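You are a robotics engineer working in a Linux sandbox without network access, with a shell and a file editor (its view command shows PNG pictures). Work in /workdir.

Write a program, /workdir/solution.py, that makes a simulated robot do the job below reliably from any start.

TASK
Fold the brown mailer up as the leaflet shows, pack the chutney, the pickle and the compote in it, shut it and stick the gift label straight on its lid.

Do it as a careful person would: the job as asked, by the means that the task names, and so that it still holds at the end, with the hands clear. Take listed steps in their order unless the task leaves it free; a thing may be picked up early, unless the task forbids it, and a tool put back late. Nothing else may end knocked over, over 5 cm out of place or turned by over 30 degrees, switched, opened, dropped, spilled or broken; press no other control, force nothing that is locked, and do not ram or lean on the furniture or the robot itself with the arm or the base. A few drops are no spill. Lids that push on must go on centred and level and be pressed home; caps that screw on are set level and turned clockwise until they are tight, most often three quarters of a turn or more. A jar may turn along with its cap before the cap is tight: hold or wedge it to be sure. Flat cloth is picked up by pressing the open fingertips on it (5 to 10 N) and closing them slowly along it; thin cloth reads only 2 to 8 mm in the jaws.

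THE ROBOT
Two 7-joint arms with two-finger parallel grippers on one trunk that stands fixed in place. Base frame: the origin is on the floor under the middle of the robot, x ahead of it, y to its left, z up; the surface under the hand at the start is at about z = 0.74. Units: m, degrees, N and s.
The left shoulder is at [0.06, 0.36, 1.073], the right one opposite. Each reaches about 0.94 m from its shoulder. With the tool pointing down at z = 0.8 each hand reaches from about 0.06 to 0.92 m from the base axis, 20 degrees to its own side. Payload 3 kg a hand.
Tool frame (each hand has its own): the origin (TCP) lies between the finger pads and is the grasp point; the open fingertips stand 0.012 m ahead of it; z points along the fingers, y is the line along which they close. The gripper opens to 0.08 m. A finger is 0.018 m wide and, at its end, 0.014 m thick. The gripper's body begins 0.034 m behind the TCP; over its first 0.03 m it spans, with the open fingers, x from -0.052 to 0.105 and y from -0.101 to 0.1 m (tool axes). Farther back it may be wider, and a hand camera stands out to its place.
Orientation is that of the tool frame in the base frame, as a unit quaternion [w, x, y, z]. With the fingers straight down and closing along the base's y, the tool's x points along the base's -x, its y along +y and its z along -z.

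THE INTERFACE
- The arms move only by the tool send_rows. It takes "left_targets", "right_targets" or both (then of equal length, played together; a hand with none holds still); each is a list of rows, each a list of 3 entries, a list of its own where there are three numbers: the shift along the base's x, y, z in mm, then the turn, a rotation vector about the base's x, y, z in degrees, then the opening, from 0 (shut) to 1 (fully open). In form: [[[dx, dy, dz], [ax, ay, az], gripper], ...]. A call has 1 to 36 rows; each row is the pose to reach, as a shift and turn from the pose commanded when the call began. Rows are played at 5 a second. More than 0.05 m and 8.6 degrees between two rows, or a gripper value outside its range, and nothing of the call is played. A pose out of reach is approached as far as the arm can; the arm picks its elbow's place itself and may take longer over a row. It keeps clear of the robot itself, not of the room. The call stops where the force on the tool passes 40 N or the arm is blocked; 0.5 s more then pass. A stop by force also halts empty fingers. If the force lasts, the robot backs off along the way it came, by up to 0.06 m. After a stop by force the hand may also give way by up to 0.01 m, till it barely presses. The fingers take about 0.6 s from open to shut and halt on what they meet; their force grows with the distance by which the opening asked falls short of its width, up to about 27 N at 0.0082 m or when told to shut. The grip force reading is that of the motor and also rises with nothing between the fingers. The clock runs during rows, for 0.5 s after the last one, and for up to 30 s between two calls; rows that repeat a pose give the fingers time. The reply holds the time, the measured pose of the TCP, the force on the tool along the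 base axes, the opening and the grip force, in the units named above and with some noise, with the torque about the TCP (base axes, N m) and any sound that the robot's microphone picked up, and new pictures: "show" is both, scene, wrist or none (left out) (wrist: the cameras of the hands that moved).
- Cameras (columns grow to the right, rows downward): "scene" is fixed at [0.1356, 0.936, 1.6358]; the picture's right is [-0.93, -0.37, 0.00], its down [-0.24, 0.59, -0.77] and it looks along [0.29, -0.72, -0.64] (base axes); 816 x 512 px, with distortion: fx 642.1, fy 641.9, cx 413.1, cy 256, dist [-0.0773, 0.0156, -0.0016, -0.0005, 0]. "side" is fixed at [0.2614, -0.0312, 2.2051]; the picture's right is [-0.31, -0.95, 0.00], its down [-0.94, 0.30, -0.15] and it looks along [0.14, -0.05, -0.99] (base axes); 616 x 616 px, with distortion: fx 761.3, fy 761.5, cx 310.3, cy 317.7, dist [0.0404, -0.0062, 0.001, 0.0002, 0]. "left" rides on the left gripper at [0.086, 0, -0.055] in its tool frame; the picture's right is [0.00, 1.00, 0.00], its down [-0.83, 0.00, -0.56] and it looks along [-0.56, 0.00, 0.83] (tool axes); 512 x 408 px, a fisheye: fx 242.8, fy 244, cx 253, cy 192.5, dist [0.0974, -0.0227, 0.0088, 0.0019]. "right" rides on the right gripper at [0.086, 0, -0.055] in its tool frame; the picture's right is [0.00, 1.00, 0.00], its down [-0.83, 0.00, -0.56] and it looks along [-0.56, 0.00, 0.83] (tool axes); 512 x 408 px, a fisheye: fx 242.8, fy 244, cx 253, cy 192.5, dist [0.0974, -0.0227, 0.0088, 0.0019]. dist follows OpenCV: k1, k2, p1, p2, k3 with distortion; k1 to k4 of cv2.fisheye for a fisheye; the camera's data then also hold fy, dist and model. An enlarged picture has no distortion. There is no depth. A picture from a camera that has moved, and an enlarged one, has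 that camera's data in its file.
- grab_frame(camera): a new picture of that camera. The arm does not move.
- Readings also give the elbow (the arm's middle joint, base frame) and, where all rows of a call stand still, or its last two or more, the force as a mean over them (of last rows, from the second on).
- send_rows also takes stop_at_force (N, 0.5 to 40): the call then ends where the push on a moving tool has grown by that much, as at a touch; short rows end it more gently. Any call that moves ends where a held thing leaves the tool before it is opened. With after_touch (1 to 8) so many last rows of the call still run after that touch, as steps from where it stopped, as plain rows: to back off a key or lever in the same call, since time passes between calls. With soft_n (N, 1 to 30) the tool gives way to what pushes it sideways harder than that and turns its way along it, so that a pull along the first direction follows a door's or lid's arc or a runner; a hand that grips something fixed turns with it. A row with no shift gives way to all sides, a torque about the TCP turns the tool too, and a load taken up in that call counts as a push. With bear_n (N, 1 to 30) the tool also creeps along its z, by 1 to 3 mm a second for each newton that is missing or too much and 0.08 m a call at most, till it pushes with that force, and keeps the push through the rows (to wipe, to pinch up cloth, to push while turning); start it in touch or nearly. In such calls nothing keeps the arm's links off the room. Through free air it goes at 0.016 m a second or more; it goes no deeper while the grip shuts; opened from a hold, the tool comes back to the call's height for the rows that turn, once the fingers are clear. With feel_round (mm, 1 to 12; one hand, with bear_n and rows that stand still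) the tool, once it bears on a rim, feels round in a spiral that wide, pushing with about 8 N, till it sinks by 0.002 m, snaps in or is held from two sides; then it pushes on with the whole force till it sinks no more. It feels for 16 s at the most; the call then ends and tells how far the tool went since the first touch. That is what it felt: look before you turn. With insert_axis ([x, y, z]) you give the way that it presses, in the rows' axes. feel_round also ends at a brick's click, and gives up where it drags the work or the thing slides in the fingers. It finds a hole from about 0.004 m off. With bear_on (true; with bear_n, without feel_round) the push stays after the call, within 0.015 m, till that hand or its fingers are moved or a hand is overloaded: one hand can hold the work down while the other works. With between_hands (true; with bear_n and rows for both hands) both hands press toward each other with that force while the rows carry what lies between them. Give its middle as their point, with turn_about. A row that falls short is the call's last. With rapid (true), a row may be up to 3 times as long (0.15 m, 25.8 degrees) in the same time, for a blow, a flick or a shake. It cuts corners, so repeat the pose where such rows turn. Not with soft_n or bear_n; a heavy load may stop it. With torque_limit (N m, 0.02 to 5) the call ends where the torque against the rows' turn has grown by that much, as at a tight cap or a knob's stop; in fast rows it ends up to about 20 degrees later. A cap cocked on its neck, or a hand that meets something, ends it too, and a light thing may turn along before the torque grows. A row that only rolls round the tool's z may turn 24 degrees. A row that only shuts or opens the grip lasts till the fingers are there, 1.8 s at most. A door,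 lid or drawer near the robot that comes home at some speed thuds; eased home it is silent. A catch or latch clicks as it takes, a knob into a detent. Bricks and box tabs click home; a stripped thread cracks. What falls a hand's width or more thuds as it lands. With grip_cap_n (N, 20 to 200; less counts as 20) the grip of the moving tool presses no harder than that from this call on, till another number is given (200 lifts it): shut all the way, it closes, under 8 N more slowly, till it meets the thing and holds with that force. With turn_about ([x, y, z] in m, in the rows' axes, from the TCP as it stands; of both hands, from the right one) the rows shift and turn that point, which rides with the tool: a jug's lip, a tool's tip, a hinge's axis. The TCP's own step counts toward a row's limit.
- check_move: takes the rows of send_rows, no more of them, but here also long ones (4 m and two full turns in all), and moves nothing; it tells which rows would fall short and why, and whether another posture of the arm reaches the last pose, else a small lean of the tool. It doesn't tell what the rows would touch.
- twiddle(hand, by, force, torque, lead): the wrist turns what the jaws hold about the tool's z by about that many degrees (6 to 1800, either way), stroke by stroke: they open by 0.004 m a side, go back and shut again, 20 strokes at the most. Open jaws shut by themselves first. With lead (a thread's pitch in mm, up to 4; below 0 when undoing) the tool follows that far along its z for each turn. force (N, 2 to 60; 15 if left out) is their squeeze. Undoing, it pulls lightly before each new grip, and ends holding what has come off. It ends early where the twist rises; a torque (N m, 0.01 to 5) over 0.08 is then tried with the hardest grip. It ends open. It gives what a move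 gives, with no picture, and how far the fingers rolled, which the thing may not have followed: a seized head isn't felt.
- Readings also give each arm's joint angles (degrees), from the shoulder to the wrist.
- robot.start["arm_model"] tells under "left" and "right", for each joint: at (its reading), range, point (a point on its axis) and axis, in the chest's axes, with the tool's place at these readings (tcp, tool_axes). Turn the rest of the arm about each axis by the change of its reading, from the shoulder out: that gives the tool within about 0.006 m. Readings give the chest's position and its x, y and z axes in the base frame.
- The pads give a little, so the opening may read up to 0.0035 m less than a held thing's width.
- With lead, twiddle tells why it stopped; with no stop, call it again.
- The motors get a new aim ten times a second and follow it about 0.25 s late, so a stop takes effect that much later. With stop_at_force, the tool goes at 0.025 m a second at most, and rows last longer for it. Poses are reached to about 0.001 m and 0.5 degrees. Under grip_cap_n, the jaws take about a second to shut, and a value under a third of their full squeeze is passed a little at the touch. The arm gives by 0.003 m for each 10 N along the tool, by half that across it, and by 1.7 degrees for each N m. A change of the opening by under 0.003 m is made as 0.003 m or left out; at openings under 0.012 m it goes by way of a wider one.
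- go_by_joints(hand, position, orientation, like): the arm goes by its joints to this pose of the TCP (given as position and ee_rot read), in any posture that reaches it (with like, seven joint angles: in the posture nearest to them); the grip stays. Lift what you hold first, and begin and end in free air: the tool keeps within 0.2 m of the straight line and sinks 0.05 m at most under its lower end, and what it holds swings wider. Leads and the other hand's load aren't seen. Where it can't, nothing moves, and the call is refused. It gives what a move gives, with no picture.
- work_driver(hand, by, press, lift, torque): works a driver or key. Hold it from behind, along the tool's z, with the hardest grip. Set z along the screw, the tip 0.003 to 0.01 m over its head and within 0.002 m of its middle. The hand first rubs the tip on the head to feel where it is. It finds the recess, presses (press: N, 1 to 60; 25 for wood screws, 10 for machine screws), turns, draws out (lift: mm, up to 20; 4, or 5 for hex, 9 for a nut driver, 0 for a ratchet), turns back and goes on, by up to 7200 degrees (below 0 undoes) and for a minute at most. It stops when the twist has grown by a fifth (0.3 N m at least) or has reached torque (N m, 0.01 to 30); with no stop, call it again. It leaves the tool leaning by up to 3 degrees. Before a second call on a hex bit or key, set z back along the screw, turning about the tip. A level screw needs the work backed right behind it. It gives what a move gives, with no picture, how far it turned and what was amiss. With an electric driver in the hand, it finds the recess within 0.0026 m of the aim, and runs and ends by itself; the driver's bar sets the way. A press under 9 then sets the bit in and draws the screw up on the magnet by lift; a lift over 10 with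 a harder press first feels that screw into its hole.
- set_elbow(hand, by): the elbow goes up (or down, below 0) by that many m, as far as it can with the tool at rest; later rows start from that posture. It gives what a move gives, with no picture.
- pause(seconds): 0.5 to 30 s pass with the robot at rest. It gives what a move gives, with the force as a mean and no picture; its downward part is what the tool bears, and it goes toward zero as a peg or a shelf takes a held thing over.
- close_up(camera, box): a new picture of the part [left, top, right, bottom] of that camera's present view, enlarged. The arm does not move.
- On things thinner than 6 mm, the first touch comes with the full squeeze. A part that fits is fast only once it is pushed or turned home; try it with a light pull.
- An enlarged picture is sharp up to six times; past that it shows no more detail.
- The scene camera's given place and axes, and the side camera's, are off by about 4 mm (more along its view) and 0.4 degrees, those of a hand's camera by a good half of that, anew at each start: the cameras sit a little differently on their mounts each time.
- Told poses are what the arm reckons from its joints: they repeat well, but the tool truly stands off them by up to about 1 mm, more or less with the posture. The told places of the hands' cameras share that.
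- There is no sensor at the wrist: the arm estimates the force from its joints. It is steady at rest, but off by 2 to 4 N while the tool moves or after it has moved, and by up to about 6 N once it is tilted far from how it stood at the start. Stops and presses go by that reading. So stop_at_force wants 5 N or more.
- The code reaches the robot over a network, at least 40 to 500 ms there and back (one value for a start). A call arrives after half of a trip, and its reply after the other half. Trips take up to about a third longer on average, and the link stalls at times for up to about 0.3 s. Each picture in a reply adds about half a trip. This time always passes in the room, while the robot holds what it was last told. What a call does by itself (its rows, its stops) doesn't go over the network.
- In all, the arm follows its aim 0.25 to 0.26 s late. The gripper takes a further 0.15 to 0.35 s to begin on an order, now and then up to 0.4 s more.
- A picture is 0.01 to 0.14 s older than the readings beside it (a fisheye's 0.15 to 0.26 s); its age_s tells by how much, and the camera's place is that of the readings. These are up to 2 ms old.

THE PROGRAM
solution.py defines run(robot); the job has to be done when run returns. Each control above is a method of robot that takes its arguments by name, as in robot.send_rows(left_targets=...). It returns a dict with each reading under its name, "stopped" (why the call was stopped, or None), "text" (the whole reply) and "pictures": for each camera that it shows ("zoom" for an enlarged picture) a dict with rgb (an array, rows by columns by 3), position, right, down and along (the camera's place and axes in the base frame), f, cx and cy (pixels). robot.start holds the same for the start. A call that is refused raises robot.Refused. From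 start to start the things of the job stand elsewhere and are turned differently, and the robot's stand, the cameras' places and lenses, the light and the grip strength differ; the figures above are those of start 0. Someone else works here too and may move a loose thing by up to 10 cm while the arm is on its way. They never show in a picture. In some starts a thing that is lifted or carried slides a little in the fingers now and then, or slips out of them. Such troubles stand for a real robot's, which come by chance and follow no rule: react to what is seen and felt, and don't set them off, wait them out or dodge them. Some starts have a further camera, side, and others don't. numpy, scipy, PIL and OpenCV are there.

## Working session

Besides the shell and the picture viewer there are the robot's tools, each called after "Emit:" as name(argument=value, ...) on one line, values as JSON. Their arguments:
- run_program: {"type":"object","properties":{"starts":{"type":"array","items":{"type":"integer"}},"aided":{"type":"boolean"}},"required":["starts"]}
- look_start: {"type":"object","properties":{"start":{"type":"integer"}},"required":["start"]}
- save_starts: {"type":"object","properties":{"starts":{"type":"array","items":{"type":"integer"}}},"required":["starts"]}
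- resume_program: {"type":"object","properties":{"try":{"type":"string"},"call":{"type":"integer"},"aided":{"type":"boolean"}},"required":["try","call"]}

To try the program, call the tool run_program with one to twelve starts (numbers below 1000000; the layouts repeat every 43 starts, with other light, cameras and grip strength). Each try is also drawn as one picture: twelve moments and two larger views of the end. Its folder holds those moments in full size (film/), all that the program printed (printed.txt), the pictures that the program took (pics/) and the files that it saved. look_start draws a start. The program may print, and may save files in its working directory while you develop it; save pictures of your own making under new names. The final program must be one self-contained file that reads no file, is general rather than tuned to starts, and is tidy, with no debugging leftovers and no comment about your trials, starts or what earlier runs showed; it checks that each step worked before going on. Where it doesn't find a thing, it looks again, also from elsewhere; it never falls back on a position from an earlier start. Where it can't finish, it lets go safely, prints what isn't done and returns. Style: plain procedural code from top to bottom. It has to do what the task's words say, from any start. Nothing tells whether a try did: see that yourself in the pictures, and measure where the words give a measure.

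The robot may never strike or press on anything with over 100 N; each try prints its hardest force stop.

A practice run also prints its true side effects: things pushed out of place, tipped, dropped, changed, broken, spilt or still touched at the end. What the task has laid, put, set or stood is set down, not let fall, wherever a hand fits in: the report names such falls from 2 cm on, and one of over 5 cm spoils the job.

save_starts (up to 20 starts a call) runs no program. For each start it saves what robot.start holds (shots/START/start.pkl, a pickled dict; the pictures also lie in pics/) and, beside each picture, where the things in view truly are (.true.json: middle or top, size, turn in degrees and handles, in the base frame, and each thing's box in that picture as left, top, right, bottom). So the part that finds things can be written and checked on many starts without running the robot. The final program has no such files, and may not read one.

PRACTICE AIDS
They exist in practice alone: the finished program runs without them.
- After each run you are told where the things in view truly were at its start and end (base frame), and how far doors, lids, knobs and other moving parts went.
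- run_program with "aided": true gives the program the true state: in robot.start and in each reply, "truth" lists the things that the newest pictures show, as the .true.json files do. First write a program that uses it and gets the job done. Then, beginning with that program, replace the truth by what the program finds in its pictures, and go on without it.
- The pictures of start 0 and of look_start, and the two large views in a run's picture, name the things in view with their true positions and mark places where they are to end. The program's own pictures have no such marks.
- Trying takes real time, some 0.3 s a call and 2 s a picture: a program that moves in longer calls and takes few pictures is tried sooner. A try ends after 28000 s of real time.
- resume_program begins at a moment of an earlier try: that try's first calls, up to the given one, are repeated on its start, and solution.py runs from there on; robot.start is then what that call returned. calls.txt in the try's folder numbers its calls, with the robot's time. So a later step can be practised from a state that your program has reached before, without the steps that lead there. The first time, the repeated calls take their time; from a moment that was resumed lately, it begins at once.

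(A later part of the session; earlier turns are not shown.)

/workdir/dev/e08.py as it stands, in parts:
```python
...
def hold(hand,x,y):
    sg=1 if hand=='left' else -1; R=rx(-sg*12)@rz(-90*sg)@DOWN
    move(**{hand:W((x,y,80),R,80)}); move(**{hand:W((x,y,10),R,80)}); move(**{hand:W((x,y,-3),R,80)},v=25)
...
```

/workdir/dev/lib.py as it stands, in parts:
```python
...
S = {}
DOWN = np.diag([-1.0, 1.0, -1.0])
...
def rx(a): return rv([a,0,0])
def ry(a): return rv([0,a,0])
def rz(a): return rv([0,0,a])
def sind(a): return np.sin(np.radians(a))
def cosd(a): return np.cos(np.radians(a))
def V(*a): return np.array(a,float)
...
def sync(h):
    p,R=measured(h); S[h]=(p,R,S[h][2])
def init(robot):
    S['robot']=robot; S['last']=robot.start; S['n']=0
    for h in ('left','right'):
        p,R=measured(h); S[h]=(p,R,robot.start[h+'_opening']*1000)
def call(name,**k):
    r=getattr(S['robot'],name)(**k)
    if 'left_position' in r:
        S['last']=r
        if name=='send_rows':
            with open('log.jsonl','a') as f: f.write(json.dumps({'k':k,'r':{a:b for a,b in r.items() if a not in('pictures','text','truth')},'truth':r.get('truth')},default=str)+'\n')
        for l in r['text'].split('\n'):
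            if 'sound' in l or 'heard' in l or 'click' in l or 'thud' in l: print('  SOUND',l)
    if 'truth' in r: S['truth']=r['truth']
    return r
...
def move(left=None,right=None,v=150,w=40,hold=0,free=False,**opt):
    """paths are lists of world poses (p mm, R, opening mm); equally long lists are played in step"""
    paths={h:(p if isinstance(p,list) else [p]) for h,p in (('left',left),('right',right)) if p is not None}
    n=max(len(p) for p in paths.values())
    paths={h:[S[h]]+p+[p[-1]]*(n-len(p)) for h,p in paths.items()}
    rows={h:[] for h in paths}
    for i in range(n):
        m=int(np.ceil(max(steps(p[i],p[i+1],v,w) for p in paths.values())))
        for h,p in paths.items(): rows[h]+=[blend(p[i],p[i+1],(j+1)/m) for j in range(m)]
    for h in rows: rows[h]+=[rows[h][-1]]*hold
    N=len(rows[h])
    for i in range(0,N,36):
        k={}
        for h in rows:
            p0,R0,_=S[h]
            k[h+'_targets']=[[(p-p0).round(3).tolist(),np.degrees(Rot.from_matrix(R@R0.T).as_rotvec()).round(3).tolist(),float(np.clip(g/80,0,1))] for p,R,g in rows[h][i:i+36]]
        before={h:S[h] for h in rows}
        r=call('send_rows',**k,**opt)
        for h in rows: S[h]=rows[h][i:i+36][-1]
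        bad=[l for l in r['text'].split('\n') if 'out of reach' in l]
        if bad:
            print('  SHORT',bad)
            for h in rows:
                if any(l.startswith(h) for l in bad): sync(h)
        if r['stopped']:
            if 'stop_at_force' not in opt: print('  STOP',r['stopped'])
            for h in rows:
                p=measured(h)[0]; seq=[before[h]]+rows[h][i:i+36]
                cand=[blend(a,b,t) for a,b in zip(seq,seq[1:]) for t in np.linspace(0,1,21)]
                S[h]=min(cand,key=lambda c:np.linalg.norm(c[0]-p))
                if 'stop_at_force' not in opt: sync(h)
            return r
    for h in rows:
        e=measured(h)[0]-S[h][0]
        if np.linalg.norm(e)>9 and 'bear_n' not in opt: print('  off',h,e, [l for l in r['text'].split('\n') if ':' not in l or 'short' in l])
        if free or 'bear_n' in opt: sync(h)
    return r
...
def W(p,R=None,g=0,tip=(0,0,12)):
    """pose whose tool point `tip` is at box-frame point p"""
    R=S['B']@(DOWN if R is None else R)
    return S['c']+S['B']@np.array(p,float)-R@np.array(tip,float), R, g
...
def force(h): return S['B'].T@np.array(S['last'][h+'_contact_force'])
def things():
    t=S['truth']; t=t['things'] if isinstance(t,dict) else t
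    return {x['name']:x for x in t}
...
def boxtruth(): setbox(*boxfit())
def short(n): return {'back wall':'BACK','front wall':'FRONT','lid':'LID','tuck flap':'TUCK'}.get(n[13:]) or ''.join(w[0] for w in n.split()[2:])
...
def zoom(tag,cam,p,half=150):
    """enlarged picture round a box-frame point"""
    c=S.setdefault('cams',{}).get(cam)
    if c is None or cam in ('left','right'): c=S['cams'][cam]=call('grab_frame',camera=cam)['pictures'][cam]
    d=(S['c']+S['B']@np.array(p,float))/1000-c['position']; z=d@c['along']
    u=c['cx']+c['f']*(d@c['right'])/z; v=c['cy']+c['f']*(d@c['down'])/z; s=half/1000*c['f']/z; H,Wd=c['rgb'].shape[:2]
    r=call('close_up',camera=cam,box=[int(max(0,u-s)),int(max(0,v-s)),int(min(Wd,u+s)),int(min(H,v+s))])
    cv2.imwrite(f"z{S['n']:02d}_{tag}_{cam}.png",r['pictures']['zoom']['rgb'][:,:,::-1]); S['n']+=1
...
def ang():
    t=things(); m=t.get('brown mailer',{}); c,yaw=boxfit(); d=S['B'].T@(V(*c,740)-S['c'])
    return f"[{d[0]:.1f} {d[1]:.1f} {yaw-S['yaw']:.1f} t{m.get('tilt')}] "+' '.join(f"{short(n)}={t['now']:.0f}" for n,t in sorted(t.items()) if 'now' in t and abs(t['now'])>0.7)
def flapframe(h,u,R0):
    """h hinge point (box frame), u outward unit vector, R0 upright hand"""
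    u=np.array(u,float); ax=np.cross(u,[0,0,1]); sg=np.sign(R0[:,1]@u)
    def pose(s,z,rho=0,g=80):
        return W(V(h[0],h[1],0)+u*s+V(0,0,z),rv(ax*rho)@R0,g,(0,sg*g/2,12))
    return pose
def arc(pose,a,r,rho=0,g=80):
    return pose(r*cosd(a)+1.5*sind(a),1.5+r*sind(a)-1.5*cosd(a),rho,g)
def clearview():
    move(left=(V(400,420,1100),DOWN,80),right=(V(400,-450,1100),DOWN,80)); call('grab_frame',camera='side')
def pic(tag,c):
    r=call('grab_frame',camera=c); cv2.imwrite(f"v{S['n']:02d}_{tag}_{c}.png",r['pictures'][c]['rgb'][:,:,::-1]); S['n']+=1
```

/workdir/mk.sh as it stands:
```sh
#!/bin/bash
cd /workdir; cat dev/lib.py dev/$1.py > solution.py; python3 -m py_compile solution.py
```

```bash
cd /workdir && python3 - <<'E'
s=open('dev/lib.py').read()
old=s[s.index("        if r['stopped']:"):s.index("    for h in rows:\n        e=measured")]
new='''        if r['stopped']:
            if 'stop_at_force' not in opt: print('  STOP',r['stopped'][:90])
            sync('left'); sync('right')
            return r
'''
s=s.replace(old,new)
s+='''def hold(hand,x,y,lean=12,z=-3):
    sg=1 if hand=='left' else -1; R=rx(-sg*lean)@rz(-90*sg)@DOWN
    move(**{hand:W((x,y,100),R,80)}); move(**{hand:W((x,y,10),R,80)}); move(**{hand:W((x,y,z),R,80)},v=25)
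def up(hand,dz=90):
    p,R,g=S[hand]; move(**{hand:(p+V(0,0,dz),R,g)})
'''
open('dev/lib.py','w').write(s)
E
cat > dev/e09.py <<'E'
def lift(hand,pose,L,cut,follow,z0=0.6):
    g=40 if follow else 80; t=-6 if follow else -4
    move(**{hand:[pose(L+8,110,t,g),pose(L+8,6,t,g)]}); f0=force(hand); move(**{hand:[pose(L+6,z0,t,g),pose(L-cut,z0,t,g)]},v=25)
    f=force(hand)-f0; r=L-cut
    move(**{hand:[pose(r*cosd(a),z0+r*sind(a),t+(min(a,34) if follow else 0),g) for a in np.arange(6,55,6)]}); print(hand,L,'cut',cut,'follow',follow,f,force(hand)-f0,ang())
    move(**{hand:[pose(L+12,55,0,g),pose(L+12,110,-4,g)]})
def run(robot):
    init(robot); clearview(); boxtruth(); print([short(n) for n in things()])
    for hand,other,sg,tests in (('right','left',-1,((92,105,62,2,1),(-92,105,62,4,1),(0,181,69.5,4,1),(215,97,59.5,7,1))),('left','right',1,((92,105,62,3,0),(-92,105,62,5,0),(215,97,59.5,7,0)))):
        for x,y,L,cut,follow in tests:
            boxtruth()
            if x!=0: hold(other,np.clip(x,-60,180),-sg*85,20)
            else: hold(other,0,-sg*85,20)
            boxtruth(); pose=flapframe((x,sg*y),(0,sg,0),DOWN)
            lift(hand,pose,L,cut,follow)
            up(other)
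    print(ang())
E
./mk.sh e09
```

```text
(no output)
```

Emit:
run_program(starts=[10], aided=true)

```text
start 10: the program ran to its end; ended at 108 s after 58 calls; force stops 1, the hardest at 40 N; side effects: none; picture: runs/019_start10/film.png
truly, at the start (base frame, m): brown mailer middle [0.464, 0.03, 0.741], turned -100.0 degrees; chutney middle [0.591, 0.376, 0.762], turned -135.0 degrees; brown mailer inside top [0.468, 0.03, 0.743], turned -100.0 degrees; pickle middle [0.458, 0.348, 0.762], turned -4.0 degrees; compote middle [0.377, 0.419, 0.762], turned 78.0 degrees; gift label middle [0.6, -0.333, 0.815], turned -80.0 degrees; brown mailer right lid wing middle [0.642, -0.125, 0.741], turned to 0.0 degrees (shut 90.0, open 0.0); brown mailer right back ear middle [0.539, -0.12, 0.741], turned to 0.0 degrees (shut 90.0, open 0.0); brown mailer lid middle [0.662, -0.004, 0.741], turned to -0.0 degrees (shut 90.0, open 0.0); brown mailer tuck flap middle [0.756, -0.02, 0.741], turned to -0.0 degrees (shut 90.0, open 0.0); brown mailer back wall middle [0.564, 0.013, 0.741], turned to -0.0 degrees (shut 90.0, open 0.0); label feeder middle [0.625, -0.328, 0.777], turned -80.0 degrees; brown mailer right outer wall middle [0.44, -0.111, 0.741], turned to 0.0 degrees (shut 90.0, open 0.0); brown mailer right wall top middle [0.433, -0.148, 0.741], turned to 0.0 degrees (shut 90.0, open 0.0); brown mailer left inner wall middle [0.501, 0.245, 0.741], turned to 0.0 degrees (shut 90.0, open 0.0); brown mailer right inner wall middle [0.427, -0.185, 0.741], turned to 0.0 degrees (shut 90.0, open 0.0)
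truly, at the end (base frame, m): brown mailer middle [0.467, 0.034, 0.742], turned -100.0 degrees; chutney middle [0.591, 0.376, 0.762], turned -135.0 degrees; brown mailer inside top [0.471, 0.034, 0.743], turned -100.0 degrees; pickle middle [0.458, 0.348, 0.762], turned -4.0 degrees; compote middle [0.377, 0.419, 0.762], turned 78.0 degrees; gift label middle [0.6, -0.333, 0.815], turned -80.0 degrees; brown mailer right lid wing middle [0.644, -0.122, 0.742], turned to 0.6 degrees (shut 90.0, open 0.0); brown mailer left lid wing middle [0.687, 0.118, 0.751], turned to 22.5 degrees (shut 90.0, open 0.0); brown mailer right back ear middle [0.542, -0.116, 0.742], turned to 0.3 degrees (shut 90.0, open 0.0); brown mailer lid middle [0.665, -0.001, 0.741], turned to 0.0 degrees (shut 90.0, open 0.0); brown mailer back wall middle [0.567, 0.017, 0.742], turned to -0.0 degrees (shut 90.0, open 0.0); brown mailer left back ear middle [0.589, 0.148, 0.753], turned to 23.0 degrees (shut 90.0, open 0.0); brown mailer tuck flap middle [0.759, -0.017, 0.742], turned to 0.0 degrees (shut 90.0, open 0.0); brown mailer right outer wall middle [0.442, -0.106, 0.742], turned to 0.0 degrees (shut 90.0, open 0.0); brown mailer right wall top middle [0.436, -0.144, 0.742], turned to 0.3 degrees (shut 90.0, open 0.0); brown mailer right inner wall middle [0.429, -0.18, 0.742], turned to 0.5 degrees (shut 90.0, open 0.0)
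truly, parts that move: brown mailer right lid wing turns from 90 (shut) to 0 (open) degrees: 0 at the start, 0 to 0.6 on the way, 0.6 at the end; brown mailer right back ear turns from 90 (shut) to 0 (open) degrees: 0 at the start, 0 to 0.3 on the way, 0.3 at the end; brown mailer lid turns from 90 (shut) to 0 (open) degrees: -0 at the start, -0 to -0 on the way, 0 at the end; brown mailer tuck flap turns from 90 (shut) to 0 (open) degrees: -0 at the start, -0 to -0 on the way, 0 at the end; brown mailer back wall turns from 90 (shut) to 0 (open) degrees: -0 at the start, -0 to -0 on the way, -0 at the end; brown mailer right outer wall turns from 90 (shut) to 0 (open) degrees: 0 at the start, 0 to 0 on the way, 0 at the end; brown mailer right wall top turns from 90 (shut) to 0 (open) degrees: 0 at the start, 0 to 0.3 on the way, 0.3 at the end; brown mailer left inner wall turns from 90 (shut) to 0 (open) degrees: 0 at the start, 0 to 0 on the way, 0 at the end
['', '', 'i', '', '', '', 'liw', '', 'lwt', 'lfe', 'low', 'riw']
  SHORT ['right hand out of reach, approached as far as the arm can: row 7 (row 7: the arm would meet the other arm; short by 0.009 m and 2.0 degrees)']
right 62 cut 2 follow 1 [-0.  -5.   1.7] [ 0.2  2.7 -0.9] [0.4 0.4 -0.0 t0] 
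  off left [ 0.  -0.3  9.1] []
  SHORT ['right hand out of reach, approached as far as the arm can: row 5 (row 5: the arm would meet the other arm; short by 0.002 m and 3.0 degrees)']
right 62 cut 4 follow 1 [  1.  -10.    9.7] [1.1 0.9 0. ] [0.2 0.4 -0.2 t0] rfe=1
  STOP stopped in row 2 (left hand): the force on the tool passed its limit at 40 N (the readings
right 69.5 cut 4 follow 1 [-2.5 -9.9  4.9] [-1.1  1.2  0. ] [0.3 3.2 -0.3 t0] 
  off left [ 0.8 -1.8  8.9] []
right 59.5 cut 7 follow 1 [-0.  -9.4  3.8] [1.3 1.4 0.6] [1.7 1.1 0.3 t0] 
  off right [ 0.1 -2.6  8.9] []
left 62 cut 3 follow 0 [-1.   9.6  2.1] [-3.3  8.2  7.9] [0.2 -0.1 0.0 t0] lbe=54
  off right [-0.1 -3.   9. ] []
left 62 cut 5 follow 0 [ 0.3 15.7  4.7] [-3.7 14.7 14.9] [-0.3 -0.5 0.2 t0] lfe=51 rfe=1
  off right [ 0.4 -2.3  9.1] []
left 59.5 cut 7 follow 0 [ 2.1 13.5  0.7] [-2.8  9.5  9.9] [0.4 -0.4 -0.2 t0] lbe=23 llw=53
[0.1 -0.4 -0.2 t0] lbe=23 llw=22
```

```bash
cd /workdir
cat >> dev/lib.py <<'E'
def E(a): return V(cosd(a),sind(a))
def Nn(a): return V(sind(a),-cosd(a))
def chain(th,sm,d): return V(0,1.5)+69*E(th)+7*E(th+sm/2)+d*E(th+sm)+1.5*Nn(th+sm)
def liftpath(pose,L,cut=4,s0=0,top=54,t=-3.5):
    r=L-cut
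    return [pose(s0+r*cosd(a),0.2+r*sind(a),t) for a in np.arange(6,top+1,6)]
def toedge(hand,pose,L,cut=4,t=-3.5):
    move(**{hand:[pose(L+8,110,t),pose(L+8,6,t)]}); f0=force(hand); move(**{hand:[pose(L+6,0.2,t),pose(L-cut,0.2,t)]},v=25)
    print('  edge',force(hand)-f0)
E
cat > dev/e10.py <<'E'
def side(hand,sg):
    pose=flapframe((0,sg*108.5),(0,sg,0),DOWN)
    toedge(hand,pose,142)
    move(**{hand:liftpath(pose,69.5,4,72.5)}); print('lift',force(hand),ang())
    for seg in (((0,60,61),(0,68,57),(0,76,53)),((10,76,52),(20,76,52),(30,77,52),(40,78,52)),((50,79,52),(60,80,52),(70,81,52),(80,82,52),(92,85,52)),((92,100,52),(92,115,52),(90,130,52))):
        move(**{hand:[pose(*chain(*q),-3.5) for q in seg]}); print(seg[-1],force(hand),ang())
    move(**{hand:[pose(*chain(*q),-3.5) for q in ((90,100,52),(70,80,52),(45,50,52))]+[pose(70,140,-3.5)]}); print('rest',ang())
    def st(th,b,m,g): return pose(*(V(0,1.5)+b*E(th)+m*Nn(th)),th-90,g)
    move(**{hand:st(48,130,14,54)})
    for seg in (((48,90,14,54),),((52,66,12,54),),((65,62,6,50),(78,60,2,47),(90,58,1.5,45)),((90,45,1.5,40),(90,30,1.5,32)),((90,30,1.5,20),),((90,30,1.5,12),),((90,30,5-3.5,0),)):
        path=[st(*q) for q in seg]
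        if seg[-1][3]==0: p,R,_=st(90,30,1.5,10); path=[(p,R,0)]
        move(**{hand:path},v=80,hold=2); print(seg[-1],force(hand),S['last'][hand+'_opening'],ang())
    print(S['last']['text'])
    p,R,_=S[hand]; move(**{hand:(p,R,40)},hold=3); up(hand); print('end',ang())
def run(robot):
    init(robot); clearview(); boxtruth(); print([short(n) for n in things()])
    hold('right',0,-150,15,-2); boxtruth()
    move(left=W((0,300,150),DOWN,80)); call('grab_frame',camera='left')
    side('left',1)
    zoom('a','left',(0,100,30),120)
E
./mk.sh e10
```

```text
(no output)
```

Emit:
run_program(starts=[12], aided=true)

```text
start 12: the program ran to its end; ended at 39 s after 27 calls; force stops 0; side effects: jam box right side is still touched; picture: runs/020_start12/film.png
truly, at the start (base frame, m): brown mailer middle [0.461, -0.05, 0.741], turned -81.0 degrees; chutney middle [0.749, 0.117, 0.762], turned -11.0 degrees; brown mailer inside top [0.465, -0.05, 0.743], turned -81.0 degrees; pickle middle [0.563, 0.342, 0.762], turned -173.0 degrees; compote middle [0.644, 0.242, 0.762], turned -111.0 degrees; gift label middle [0.583, -0.459, 0.815], turned -76.0 degrees; brown mailer left inner wall middle [0.426, 0.165, 0.742], turned to 0.0 degrees (shut 90.0, open 0.0); brown mailer left back ear middle [0.538, 0.099, 0.742], turned to 0.0 degrees (shut 90.0, open 0.0); brown mailer left wall top middle [0.432, 0.128, 0.742], turned to 0.0 degrees (shut 90.0, open 0.0); brown mailer left outer wall middle [0.438, 0.091, 0.742], turned to 0.0 degrees (shut 90.0, open 0.0); brown mailer right wall top middle [0.491, -0.229, 0.742], turned to 0.0 degrees (shut 90.0, open 0.0); brown mailer right outer wall middle [0.485, -0.191, 0.742], turned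 to 0.0 degrees (shut 90.0, open 0.0); brown mailer right inner wall middle [0.497, -0.265, 0.742], turned to 0.0 degrees (shut 90.0, open 0.0); brown mailer left lid wing middle [0.64, 0.104, 0.742], turned to 0.0 degrees (shut 90.0, open 0.0); brown mailer right front ear middle [0.385, -0.2, 0.741], turned to 0.0 degrees (shut 90.0, open 0.0); brown mailer right back ear middle [0.582, -0.167, 0.742], turned to 0.0 degrees (shut 90.0, open 0.0)
truly, at the end (base frame, m): brown mailer middle [0.462, -0.052, 0.741], turned -80.0 degrees; chutney middle [0.749, 0.117, 0.762], turned -11.0 degrees; brown mailer inside top [0.466, -0.052, 0.743], turned -80.0 degrees; pickle middle [0.563, 0.342, 0.762], turned -173.0 degrees; compote middle [0.644, 0.242, 0.762], turned -111.0 degrees; gift label middle [0.583, -0.459, 0.815], turned -76.0 degrees; brown mailer right outer wall middle [0.486, -0.193, 0.741], turned to -0.0 degrees (shut 90.0, open 0.0); brown mailer right wall top middle [0.493, -0.231, 0.741], turned to 0.3 degrees (shut 90.0, open 0.0); brown mailer right inner wall middle [0.499, -0.267, 0.742], turned to -0.0 degrees (shut 90.0, open 0.0); brown mailer right front ear middle [0.387, -0.202, 0.742], turned to 0.0 degrees (shut 90.0, open 0.0); brown mailer right back ear middle [0.583, -0.169, 0.742], turned to 0.0 degrees (shut 90.0, open 0.0); brown mailer left outer wall middle [0.438, 0.089, 0.742], turned to 0.0 degrees (shut 90.0, open 0.0); brown mailer left wall top middle [0.432, 0.126, 0.742], turned to -0.1 degrees (shut 90.0, open 0.0); brown mailer left inner wall middle [0.427, 0.157, 0.761], turned to 35.4 degrees (shut 90.0, open 0.0); brown mailer left front ear middle [0.341, 0.064, 0.742], turned to 0.0 degrees (shut 90.0, open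 0.0); brown mailer left back ear middle [0.538, 0.098, 0.742], turned to 0.0 degrees (shut 90.0, open 0.0)
truly, parts that move: brown mailer left inner wall turns from 90 (shut) to 0 (open) degrees: 0 at the start, 0 to 75.7 on the way, 35.4 at the end; brown mailer left back ear turns from 90 (shut) to 0 (open) degrees: 0 at the start, 0 to 0 on the way, 0 at the end; brown mailer left wall top turns from 90 (shut) to 0 (open) degrees: 0 at the start, -0.1 to 10.3 on the way, -0.1 at the end; brown mailer left outer wall turns from 90 (shut) to 0 (open) degrees: 0 at the start, 0 to 0 on the way, 0 at the end; brown mailer right wall top turns from 90 (shut) to 0 (open) degrees: 0 at the start, 0 to 0.3 on the way, 0.3 at the end; brown mailer right outer wall turns from 90 (shut) to 0 (open) degrees: 0 at the start, 0 to 0 on the way, -0 at the end; brown mailer right inner wall turns from 90 (shut) to 0 (open) degrees: 0 at the start, 0 to 0 on the way, -0 at the end; brown mailer left lid wing turns from 90 (shut) to 0 (open) degrees: 0 at the start, 0 to 0 on the way, 0 at the end
['', '', 'i', '', '', '', '', 'riw', 'rwt', 'rfe', 'liw']
  edge [0.3 8.9 1. ]
lift [-1.3  8.7  8.6] [0.6 -2.3 0.1 t0] liw=44 lwt=10
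(0, 76, 53) [-6.1  7.3 21.5] [0.6 -2.4 0.1 t0] liw=76
(40, 78, 52) [-0.1  0.4 -0.8] [0.6 -2.3 0.1 t0] liw=35
  SHORT ['left hand out of reach, approached as far as the arm can: row 3 (row 3: the arm would meet the other arm; short by 0.015 m and 0.0 degrees)']
(92, 85, 52) [-0.   1.  -0.3] [0.6 -2.2 0.1 t0] 
  SHORT ['left hand out of reach, approached as far as the arm can: row 1 (row 1: the arm would meet the other arm; short by 0.021 m and 0.0 degrees)']
(90, 130, 52) [ 0.1  0.9 -0.5] [0.6 -2.2 0.1 t0] 
  SHORT ['left hand out of reach, approached as far as the arm can: row 1 (row 1: the arm would meet the other arm; short by 0.03 m and 0.0 degrees)']
rest [0.6 -2.2 0.1 t0] 
(48, 90, 14, 54) [-0.4  0.5 -1.1] 0.054 [0.6 -2.3 0.1 t0] liw=35
(52, 66, 12, 54) [-0.9 -0.3 -0.8] 0.054 [0.6 -2.3 0.1 t0] liw=35
(90, 58, 1.5, 45) [-1.  -0.1  0.1] 0.0441 [0.6 -2.3 0.1 t0] liw=35
(90, 30, 1.5, 32) [0.3 0.6 1.4] 0.0321 [0.6 -2.2 0.1 t0] liw=35
(90, 30, 1.5, 20) [-0.6  0.2  0.3] 0.0201 [0.6 -2.2 0.1 t0] liw=35
(90, 30, 1.5, 12) [-0.3  0.2 -0.1] 0.012 [0.6 -2.2 0.1 t0] liw=35
(90, 30, 1.5, 0) [-0.5  0.2 -0.1] 0.0 [0.6 -2.2 0.1 t0] liw=35
time_s: 35.9
left_position: [0.4445, 0.0531, 0.7835]
left_ee_rot: [-0.001, -0.084, 0.997, -0.001]
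left_contact_force: [-0.5, 0.1, -0.1]
left_mean force: [-0.52, 0.28, -0.08]
left_torque: [0.08, -0.14, 0.02]
left_opening: 0.0
left_grasp_force: 23.3
left_joint angles: [47.6, 24.2, -7.5, 137.3, 10.2, 18.9, 40.7]
left_elbow: [0.2061, 0.2161, 1.3279]
right_position: [0.4876, -0.2026, 0.7566]
right_ee_rot: [-0.083, 0.756, -0.642, -0.097]
right_contact_force: [-1.9, -3.4, 19.3]
right_mean force: [-1.96, -3.44, 19.32]
right_torque: [-0.26, 0.06, -0.14]
right_opening: 0.0798
right_grasp_force: 0.1
right_joint angles: [33.5, 26.5, -10.6, 138.6, 60.2, 22.0, -132.9]
right_elbow: [0.247, -0.2551, 1.3191]
left joints allow a turn about the tool's z of: [300.0, -110.0]
chest position: [-0.0004, 0.0, 1.073]
chest axes: [[1.0, 0.0, 0.0004], [0.0, 1.0, -0.0001], [-0.0004, 0.0001, 1.0]]
end [0.6 -2.2 0.1 t0] liw=35
```

```bash
cd /workdir
cat >> dev/lib.py <<'E'
def stage1(hand,pose,L,top=66):
    toedge(hand,pose,L); move(**{hand:liftpath(pose,L,4,0,top)}); print('  lift',force(hand),ang())
    move(**{hand:[pose(L*cosd(top)+6,L*sind(top)+6,-3.5),pose(L+6,L*sind(top),-10),pose(L+8,12,-20)]}); print('  rest',ang())
def stage2(pose,L,top,rend=48,lend=0):
    path=[]
    for a in np.arange(20,66,7.5):    # edge rides on the pad
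        ln=20; e=V(0,1.5)+L*E(a)+1.5*Nn(a); h=np.interp(a,[20,65],[17,12])
        path.append(pose(*(e-h*E(90-ln)),-ln))
    for a in list(np.arange(75,top,10))+[top]:
        path.append(arc(pose,a,np.interp(a,[70,110],[L-12,rend]),np.interp(a,[70,130],[-20,lend])))
    return path
E
cat > dev/e11.py <<'E'
def side(hand,sg):
    inner=flapframe((0,sg*184.5),(0,sg,0),DOWN); mid=flapframe((0,sg*181),(0,sg,0),DOWN)
    pose=flapframe((0,sg*108.5),(0,sg,0),DOWN)
    stage1(hand,inner,66)
    p=stage2(inner,66,95,52)
    move(**{hand:p[:4]}); print('s2',force(hand),ang())
    move(**{hand:p[4:]}); print('s2',force(hand),ang())
    for seg in ((110,125,140),(155,170,180)):
        move(**{hand:[pose(*chain(0,s,50),-8) for s in seg]}); print(seg[-1],force(hand),ang())
    move(**{hand:[pose(*chain(0,s,50),-3) for s in (160,140,120,100,80)]+[pose(100,50,0)]}); print('rest',ang())
    def pin(th,lean,g): 
        q=V(0,1.5)+69*E(th)+7*E((th+90+lean)/2)+40*E(90+lean)
        return W((0,sg*(108.5+q[0]),q[1]),rx(sg*lean)@DOWN,g)
    move(**{hand:pin(0,0,50)}); move(**{hand:pin(0,0,0)},hold=4); print('pinch',force(hand),S['last'][hand+'_opening'],ang())
    for seg in ((15,30,45),(60,75,90)):
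        move(**{hand:[pin(t,0,0) for t in seg]}); print(seg[-1],force(hand),ang())
    move(**{hand:[pin(t,0,0) for t in (75,60,45)]}); print('back',force(hand),ang())
    move(**{hand:pin(45,0,80)},hold=3); up(hand,70); print('rest',ang())
    def st(th,b,m,g): return pose(*(V(0,1.5)+b*E(th)+m*Nn(th)),th-90,g)
    move(**{hand:st(48,140,14,54)})
    for seg in (((48,90,14,54),),((52,66,12,54),),((65,62,6,50),(78,60,2,47),(90,58,1.5,45)),((90,45,1.5,40),(90,30,1.5,32)),((90,30,1.5,20),),((90,30,1.5,12),),((90,30,5-3.5,0),)):
        path=[st(*q) for q in seg]
        if seg[-1][3]==0: p,R,_=st(90,30,1.5,10); path=[(p,R,0)]
        move(**{hand:path},v=80,hold=2); print(seg[-1],force(hand),S['last'][hand+'_opening'],ang())
    p,R,_=S[hand]; move(**{hand:(p,R,40)},hold=3); up(hand); print('end',ang())
def run(robot):
    init(robot); clearview(); boxtruth()
    hold('right',0,-215,15,-2); boxtruth()
    move(left=W((0,200,200),DOWN,80)); call('grab_frame',camera='left'); print([short(n) for n in things()])
    side('left',1)
    zoom('a','left',(0,100,30),120)
E
./mk.sh e11
```

```text
(no output)
```

Emit:
run_program(starts=[12], aided=true)

```text
start 12: the program ran to its end; ended at 55 s after 35 calls; force stops 1, the hardest at 41 N; side effects: jam box right side is still touched; picture: runs/021_start12/film.png
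truly, at the start (base frame, m): brown mailer middle [0.461, -0.05, 0.741], turned -81.0 degrees; chutney middle [0.749, 0.117, 0.762], turned -11.0 degrees; brown mailer inside top [0.465, -0.05, 0.743], turned -81.0 degrees; pickle middle [0.563, 0.342, 0.762], turned -173.0 degrees; compote middle [0.644, 0.242, 0.762], turned -111.0 degrees; gift label middle [0.583, -0.459, 0.815], turned -76.0 degrees; brown mailer left inner wall middle [0.426, 0.165, 0.742], turned to 0.0 degrees (shut 90.0, open 0.0); brown mailer left back ear middle [0.538, 0.099, 0.742], turned to 0.0 degrees (shut 90.0, open 0.0); brown mailer left wall top middle [0.432, 0.128, 0.742], turned to 0.0 degrees (shut 90.0, open 0.0); brown mailer left outer wall middle [0.438, 0.091, 0.742], turned to 0.0 degrees (shut 90.0, open 0.0); brown mailer right wall top middle [0.491, -0.229, 0.742], turned to 0.0 degrees (shut 90.0, open 0.0); brown mailer right outer wall middle [0.485, -0.191, 0.742], turned to 0.0 degrees (shut 90.0, open 0.0); brown mailer right inner wall middle [0.497, -0.265, 0.742], turned to 0.0 degrees (shut 90.0, open 0.0); brown mailer left lid wing middle [0.64, 0.104, 0.742], turned to 0.0 degrees (shut 90.0, open 0.0); brown mailer right front ear middle [0.385, -0.2, 0.741], turned to 0.0 degrees (shut 90.0, open 0.0); brown mailer right back ear middle [0.582, -0.167, 0.742], turned to 0.0 degrees (shut 90.0, open 0.0)
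truly, at the end (base frame, m): brown mailer middle [0.48, -0.116, 0.742], turned -79.0 degrees; chutney middle [0.749, 0.117, 0.762], turned -11.0 degrees; brown mailer inside top [0.483, -0.115, 0.743], turned -79.0 degrees; pickle middle [0.563, 0.342, 0.762], turned -173.0 degrees; compote middle [0.644, 0.242, 0.762], turned -111.0 degrees; gift label middle [0.583, -0.459, 0.815], turned -76.0 degrees; brown mailer right outer wall middle [0.507, -0.256, 0.741], turned to -0.0 degrees (shut 90.0, open 0.0); brown mailer right wall top middle [0.514, -0.294, 0.742], turned to 0.1 degrees (shut 90.0, open 0.0); brown mailer right inner wall middle [0.522, -0.33, 0.742], turned to 0.1 degrees (shut 90.0, open 0.0); brown mailer left inner wall middle [0.444, 0.066, 0.804], turned to 48.8 degrees (shut 90.0, open 0.0); brown mailer right front ear middle [0.408, -0.268, 0.742], turned to 0.7 degrees (shut 90.0, open 0.0); brown mailer left wall top middle [0.446, 0.056, 0.769], turned to 5.6 degrees (shut 90.0, open 0.0); brown mailer right back ear middle [0.603, -0.229, 0.742], turned to 0.8 degrees (shut 90.0, open 0.0); brown mailer left outer wall middle [0.452, 0.022, 0.755], turned to 22.3 degrees (shut 90.0, open 0.0); brown mailer left front ear middle [0.356, -0.003, 0.742], turned to 0.0 degrees (shut 90.0, open 0.0); brown mailer left back ear middle [0.551, 0.036, 0.742], turned to 0.0 degrees (shut 90.0, open 0.0)
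truly, parts that move: brown mailer left inner wall turns from 90 (shut) to 0 (open) degrees: 0 at the start, 0 to 154.5 on the way, 48.8 at the end; brown mailer left back ear turns from 90 (shut) to 0 (open) degrees: 0 at the start, 0 to 0 on the way, 0 at the end; brown mailer left wall top turns from 90 (shut) to 0 (open) degrees: 0 at the start, -0.1 to 19.2 on the way, 5.6 at the end; brown mailer left outer wall turns from 90 (shut) to 0 (open) degrees: 0 at the start, 0 to 87.4 on the way, 22.3 at the end; brown mailer right wall top turns from 90 (shut) to 0 (open) degrees: 0 at the start, -0.1 to 0.1 on the way, 0.1 at the end; brown mailer right outer wall turns from 90 (shut) to 0 (open) degrees: 0 at the start, 0 to 0 on the way, -0 at the end; brown mailer right inner wall turns from 90 (shut) to 0 (open) degrees: 0 at the start, 0 to 0.1 on the way, 0.1 at the end; brown mailer left lid wing turns from 90 (shut) to 0 (open) degrees: 0 at the start, 0 to 0 on the way, 0 at the end
['', '', 'i', '', '', '', 'riw', 'rwt', 'row', 'rbe', 'rfe', 'liw', 'lwt', 'low', '', 'rlw']
  edge [-0.3  9.   1.2]
  lift [-4.7  7.9 11.3] [0.3 -2.2 0.1 t0] liw=57 lwt=6
  rest [0.3 -2.2 0.1 t0] liw=25
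s2 [-0.8  0.1 -0.8] [0.4 -2.1 0.1 t0] liw=34 low=2 lwt=4
s2 [-1.3  3.4  1. ] [0.7 -2.1 0.0 t0] liw=69 low=9 lwt=12
140 [0.1 3.1 0.7] [0.5 -2.1 0.1 t0] liw=126 low=7 lwt=11
180 [-0.1  1.1  4.7] [0.5 -2.1 0.1 t0] liw=154 lwt=19
rest [0.5 -2.1 0.1 t0] liw=80 lwt=6
pinch [-0.5  0.4  0.2] 0.003 [0.5 -2.1 0.1 t0] liw=84 lwt=6
45 [-1.6  3.9  1.4] [0.9 -2.2 0.1 t0] liw=46 low=41 lwt=4 rbe=1 rfe=1
90 [-3.3  2.7 10.3] [0.9 -2.2 0.1 t0] liw=2 low=87 lwt=2 rbe=1 rfe=1
back [-1.1  4.4  4.6] [0.9 -2.2 0.1 t0] liw=44 low=43 lwt=5 rbe=1 rfe=1
rest [0.9 -2.2 0.1 t0] liw=44 low=40 lwt=5 rbe=1 rfe=1
(48, 90, 14, 54) [-0.2  0.3 -0.5] 0.054 [0.9 -2.2 0.1 t0] liw=44 low=40 lwt=5 rbe=1 rfe=1
(52, 66, 12, 54) [-0.5 11.7  7.7] 0.0546 [1.5 -3.2 0.0 t0] liw=55 low=39 lwt=7 rbe=1 rfe=1
  STOP stopped in row 4 (left hand): the force on the tool passed its limit at 41 N (the readings
(90, 58, 1.5, 45) [-0.3  2.8  3.5] 0.0468 [2.5 -11.5 0.7 t0] liw=54 low=56 lwt=6 rbe=1 rfe=1
(90, 30, 1.5, 32) [0.5 5.1 1.8] 0.033 [6.6 -62.5 2.2 t0] liw=108 low=15 lwt=10 rbe=1 rfe=1
(90, 30, 1.5, 20) [-0.7  0.3  1.7] 0.0201 [7.1 -68.5 2.0 t0] liw=97 low=12 lwt=8 rbe=1
(90, 30, 1.5, 12) [-0.4  0.2  1.3] 0.012 [7.2 -68.4 2.0 t0] liw=94 low=10 lwt=8 rbe=1
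(90, 30, 1.5, 0) [1.4 0.5 1.4] 0.0087 [7.5 -68.2 1.8 t0] liw=92 low=10 lwt=8 rbe=1
end [7.3 -68.2 1.9 t0] liw=49 low=22 lwt=6 rbe=1
```

```bash
cd /workdir
cat > dev/fold.py <<'E'
SG={'left':1,'right':-1}
def go(hand,pose,z=140,**k):
    """up, across, down to pose; z is the TCP's height over the table"""
    p,R,g=S[hand]; q=pose[0]; h=max(740+z,q[2])
    path=[(V(p[0],p[1],max(h,p[2])),R,g),(V(q[0],q[1],h),pose[1],pose[2]),pose]
    return move(**{hand:path},v=220,**k)
def holdat(hand,x,y,lean=12,R=None,z=-2,g=80):
    sg=SG[hand]; R=rx(-sg*lean)@(rz(-90*sg)@DOWN if R is None else R)
    go(hand,W((x,y,12),R,g)); move(**{hand:W((x,y,z),R,g)},v=30); boxtruth()
def s1(hand,pose,L,top=66,cut=4,t=-3.5):
    go(hand,pose(L+8,7,t)); f0=force(hand); move(**{hand:[pose(L+6,0.2,t),pose(L-cut,0.2,t)]},v=25); f=force(hand)-f0
    move(**{hand:liftpath(pose,L,cut,0,top)}); a=ang()
    move(**{hand:[pose(L*cosd(top)+6,L*sind(top)+6,-3.5),pose(L+6,L*sind(top),-10)]}); print('s1',hand,f,a,'->',ang()); boxtruth()
def s2(hand,pose,L,top,rend=50,lend=-12,gend=30):
    path=[]
    for a in np.arange(20,66,7.5):
        e=V(0,1.5)+L*E(a)+1.5*Nn(a); h=np.interp(a,[20,65],[17,12]); path.append(pose(*(e-h*E(70)),-20))
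    def over(a): return arc(pose,a,np.interp(a,[70,110],[L-12,rend]),np.interp(a,[70,130],[-20,lend]),np.interp(a,[90,130],[80,gend]))
    path+=[over(a) for a in list(np.arange(75,top,10))+[top]]
    go(hand,pose(L+10,9,-20)); move(**{hand:path},hold=1); a=ang(); f=force(hand)
    move(**{hand:[over(a) for a in np.arange(top-10,70,-12)]+[pose(40,60,-20)]}); print('s2',hand,f,a,'->',ang()); boxtruth()
def earin(hand):
    sg=SG[hand]; R=rz(-90*sg)@DOWN; g=64
    def at(a,z=44):
        c=1.5+7*abs(cosd(a))+9*abs(sind(a))+np.interp(a,[0,60],[5,0])
        x=-66.5+42*sind(a)-c*cosd(a); y=105+42*cosd(a)+c*sind(a)
        return W((x-7-g/2,sg*y,z),R,g)
    go(hand,at(-20)); move(**{hand:[at(a) for a in np.arange(-10,141,10)]}); print('ear',force(hand),ang())
    move(**{hand:[W((-67,sg*66,44),R,24),W((-66.5,sg*64,44),R,3)]},v=50,hold=4); print('ear',force(hand),S['last'][hand+'_opening'],ang())
    move(**{hand:[W((-62,sg*64,44),R,40)]},v=20); up(hand,60); print('ear rest',ang()); boxtruth()
def backup(hand):
    sg=SG[hand]
    def at(w,g):
        q=V(66.5,1.5)+42*E(w)+50*E(w+90)
        return W((q[0],sg*105,q[1]),ry(np.interp(w,[0,45,90],[40,0,-3]))@DOWN,g,(0,0,0))
    go(hand,at(0,50)); move(**{hand:at(0,0)},hold=4); print('pinch',force(hand),S['last'][hand+'_opening'],ang())
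    for seg in ((10,20,30,45),(60,75,90)):
        move(**{hand:[at(w,0) for w in seg]}); print(seg[-1],force(hand),ang())
    p,R,g=S[hand]; move(**{hand:(p-V(0,0,6),R,g)},v=20); print('down',force(hand),ang()); boxtruth()
def look(tag):
    pic(tag,'scene'); pic(tag,'side')
def part1():
    clearview(); boxtruth()
    holdat('left',215,15,0,DOWN); call('grab_frame',camera='side'); print([short(n) for n in things()])
    front=flapframe((-66.5,-32),(-1,0,0),rz(90)@DOWN)
    s1('right',front,69); up('right')
    holdat('left',10,215)
    ear=flapframe((92,-105),(0,-1,0),DOWN)
    s1('right',ear,62); s2('right',ear,62,178)
    s1('right',flapframe((0,-184.5),(0,-1,0),DOWN),66)
    front=flapframe((-66.5,-45),(-1,0,0),rz(90)@DOWN)
    s2('right',front,69,178,56)
    earin('right'); up('left')
    holdat('right',10,-160)
    earin('left')
    ear=flapframe((92,105),(0,1,0),DOWN)
    s1('left',ear,62); s2('left',ear,62,178)
    s1('left',flapframe((0,184.5),(0,1,0),DOWN),66)
    up('right'); holdat('left',0,170,18)
    backup('right'); up('left',120); look('a')
E
cat > dev/e12.py <<'E'
def run(robot):
    init(robot); part1()
E
cat mk.sh; cat > mk.sh <<'E'
#!/bin/bash
cat dev/lib.py dev/fold.py dev/$1.py > solution.py
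E
python3 - <<'E'
s=open('/workdir/dev/lib.py').read()
s=s.replace("    if 'truth' in r: S['truth']=r['truth']","    if 'truth' in r: S['truth']=r['truth']")
open('/workdir/dev/lib.py','w').write(s)
E
./mk.sh e12
```

```text
#!/bin/bash
cd /workdir; cat dev/lib.py dev/$1.py > solution.py; python3 -m py_compile solution.py
```

Emit:
run_program(starts=[12], aided=true)

```text
start 12: the program ran to its end; ended at 137 s after 61 calls; force stops 0; side effects: jam box right back ear is still touched; picture: runs/022_start12/film.png
truly, at the start (base frame, m): brown mailer middle [0.461, -0.05, 0.741], turned -81.0 degrees; chutney middle [0.749, 0.117, 0.762], turned -11.0 degrees; brown mailer inside top [0.465, -0.05, 0.743], turned -81.0 degrees; pickle middle [0.563, 0.342, 0.762], turned -173.0 degrees; compote middle [0.644, 0.242, 0.762], turned -111.0 degrees; gift label middle [0.583, -0.459, 0.815], turned -76.0 degrees; brown mailer left inner wall middle [0.426, 0.165, 0.742], turned to 0.0 degrees (shut 90.0, open 0.0); brown mailer left back ear middle [0.538, 0.099, 0.742], turned to 0.0 degrees (shut 90.0, open 0.0); brown mailer left wall top middle [0.432, 0.128, 0.742], turned to 0.0 degrees (shut 90.0, open 0.0); brown mailer left outer wall middle [0.438, 0.091, 0.742], turned to 0.0 degrees (shut 90.0, open 0.0); brown mailer right wall top middle [0.491, -0.229, 0.742], turned to 0.0 degrees (shut 90.0, open 0.0); brown mailer right outer wall middle [0.485, -0.191, 0.742], turned to 0.0 degrees (shut 90.0, open 0.0); brown mailer right inner wall middle [0.497, -0.265, 0.742], turned to 0.0 degrees (shut 90.0, open 0.0); brown mailer left lid wing middle [0.64, 0.104, 0.742], turned to 0.0 degrees (shut 90.0, open 0.0);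 brown mailer right front ear middle [0.385, -0.2, 0.741], turned to 0.0 degrees (shut 90.0, open 0.0); brown mailer right back ear middle [0.582, -0.167, 0.742], turned to 0.0 degrees (shut 90.0, open 0.0)
truly, at the end (base frame, m): brown mailer middle [0.476, -0.05, 0.742], turned -81.0 degrees; chutney middle [0.749, 0.121, 0.762], turned -9.0 degrees; brown mailer inside top [0.48, -0.049, 0.743], turned -81.0 degrees; pickle middle [0.563, 0.342, 0.762], turned -173.0 degrees; compote middle [0.644, 0.242, 0.762], turned -111.0 degrees; gift label middle [0.583, -0.459, 0.815], turned -76.0 degrees; brown mailer right back ear middle [0.534, -0.147, 0.779], turned to 89.7 degrees (shut 90.0, open 0.0); brown mailer right outer wall middle [0.499, -0.191, 0.742], turned to 0.0 degrees (shut 90.0, open 0.0); brown mailer right wall top middle [0.505, -0.228, 0.742], turned to 0.3 degrees (shut 90.0, open 0.0); brown mailer left lid wing middle [0.542, 0.086, 0.875], turned to 0.6 degrees (shut 90.0, open 0.0); brown mailer right lid wing middle [0.581, -0.157, 0.875], turned to 0.9 degrees (shut 90.0, open 0.0); brown mailer back wall middle [0.546, -0.038, 0.776], turned to 81.3 degrees (shut 90.0, open 0.0); brown mailer right inner wall middle [0.51, -0.262, 0.756], turned to 25.0 degrees (shut 90.0, open 0.0); brown mailer left back ear middle [0.5, 0.06, 0.779], turned to 91.0 degrees (shut 90.0, open 0.0); brown mailer left inner wall middle [0.441, 0.162, 0.757], turned to 26.8 degrees (shut 90.0, open 0.0); brown mailer left wall top middle [0.446, 0.129, 0.742], turned to 0.2 degrees (shut 90.0, open 0.0)
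truly, parts that move: brown mailer left inner wall turns from 90 (shut) to 0 (open) degrees: 0 at the start, 0 to 60.7 on the way, 26.8 at the end; brown mailer left back ear turns from 90 (shut) to 0 (open) degrees: 0 at the start, 0 to 172 on the way, 91 at the end; brown mailer left wall top turns from 90 (shut) to 0 (open) degrees: 0 at the start, -0.2 to 3.8 on the way, 0.2 at the end; brown mailer left outer wall turns from 90 (shut) to 0 (open) degrees: 0 at the start, 0 to 0.1 on the way, -0 at the end; brown mailer right wall top turns from 90 (shut) to 0 (open) degrees: 0 at the start, -0.1 to 6.1 on the way, 0.3 at the end; brown mailer right outer wall turns from 90 (shut) to 0 (open) degrees: 0 at the start, 0 to 0 on the way, 0 at the end; brown mailer right inner wall turns from 90 (shut) to 0 (open) degrees: 0 at the start, 0 to 57.6 on the way, 25 at the end; brown mailer left lid wing turns from 90 (shut) to 0 (open) degrees: 0 at the start, 0 to 0.6 on the way, 0.6 at the end
['', '', 'i', '', '', '', 'LID', 'TUCK', 'llw', 'BACK', 'rlw', 'lbe', 'rbe', 'low', 'row', 'lwt']
s1 right [-5.1  0.8  2.1] [18.7 -0.6 0.6 t0]  -> [18.6 -0.7 0.6 t0] 
s1 right [ 0.8 -6.5  0.5] [0.7 0.2 0.1 t0] rbe=65 -> [0.7 0.2 0.1 t0] rbe=30
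s2 right [-3.  -0.3 12.2] [0.1 0.0 0.0 t0] rbe=172 -> [0.1 -0.0 0.0 t0] rbe=91
s1 right [-2.5 -8.3  2.2] [0.4 0.7 0.1 t0] rbe=91 riw=58 rwt=6 -> [0.4 0.7 0.1 t0] rbe=91 riw=25
s2 right [-0.5 -1.3  2.7] [-0.0 0.0 0.0 t0] rbe=91 -> [-0.0 -0.0 -0.0 t0] rbe=91
ear [-1.3  0.9  0.2] [0.0 0.1 0.0 t0] riw=25
ear [ 0.2 -0.2  0.2] 0.0033 [0.0 0.1 0.0 t0] riw=25
ear rest [0.0 0.0 0.0 t0] rbe=91
ear [0.3 1.2 0.2] [0.6 0.1 -0.1 t0] rbe=91 riw=25
ear [-0.1  1.2  0.6] 0.003 [0.6 0.1 -0.1 t0] rbe=91 riw=25
ear rest [0.6 0.0 -0.1 t0] rbe=91 riw=25
s1 left [ 0.5 10.5  0.7] [1.3 -0.8 -0.3 t0] lbe=66 rbe=91 riw=25 -> [1.3 -0.9 -0.3 t0] lbe=30 rbe=91 riw=25
s2 left [-5.6  5.1 12.2] [0.0 0.1 -0.0 t0] lbe=172 rbe=91 rfe=1 riw=25 -> [0.0 0.1 -0.0 t0] lbe=91 rbe=91 rfe=1 riw=25
s1 left [-0.5 12.9  3.9] [0.2 -1.8 0.2 t0] lbe=91 liw=61 lwt=4 rbe=91 rfe=1 riw=25 -> [0.2 -1.7 0.2 t0] lbe=91 liw=27 rbe=91 rfe=1 riw=25
pinch [-1.6  0.1  3.7] 0.0027 [0.0 -0.0 -0.1 t0] lbe=91 liw=27 rbe=90 rlw=1
45 [ 4.9 -1.6  0.7] [-2.8 -0.8 -0.9 t0] BACK=39 lbe=91 liw=27 rbe=90 rlw=1
  off right [ 0.8 -2.8 10. ] []
90 [-2.7 -7.8 23.8] [-10.6 -0.3 -3.2 t0] BACK=70 lbe=91 liw=27 rbe=89 rlw=1
  off right [-0.7 -1.8  9. ] []
down [-8.6 -4.9 23.7] [-7.2 -0.1 -2.2 t0] BACK=79 lbe=91 liw=27 rbe=89 rlw=1
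```

```bash
cd /workdir && ls runs/022_start12 runs/022_start12/film && cat runs/022_start12/calls.txt | cut -c1-100 | head -12
```

```text
runs/022_start12:
calls.txt
film
film.png
log.jsonl
pics
printed.txt
solution.py
v00_a_scene.png
v01_a_side.png

runs/022_start12/film:
00_0s.png
01_12s.png
02_24s.png
03_35s.png
04_46s.png
05_61s.png
06_72s.png
07_85s.png
08_100s.png
09_113s.png
10_131s.png
11_137s.png
1 2.6 s send_rows
2 2.8 s grab_frame
3 7.0 s send_rows
4 8.2 s send_rows
5 8.4 s grab_frame
6 12.5 s send_rows
7 14.1 s send_rows
8 17.0 s send_rows
9 18.2 s send_rows
10 19.5 s send_rows
11 23.7 s send_rows
12 25.0 s send_rows
```

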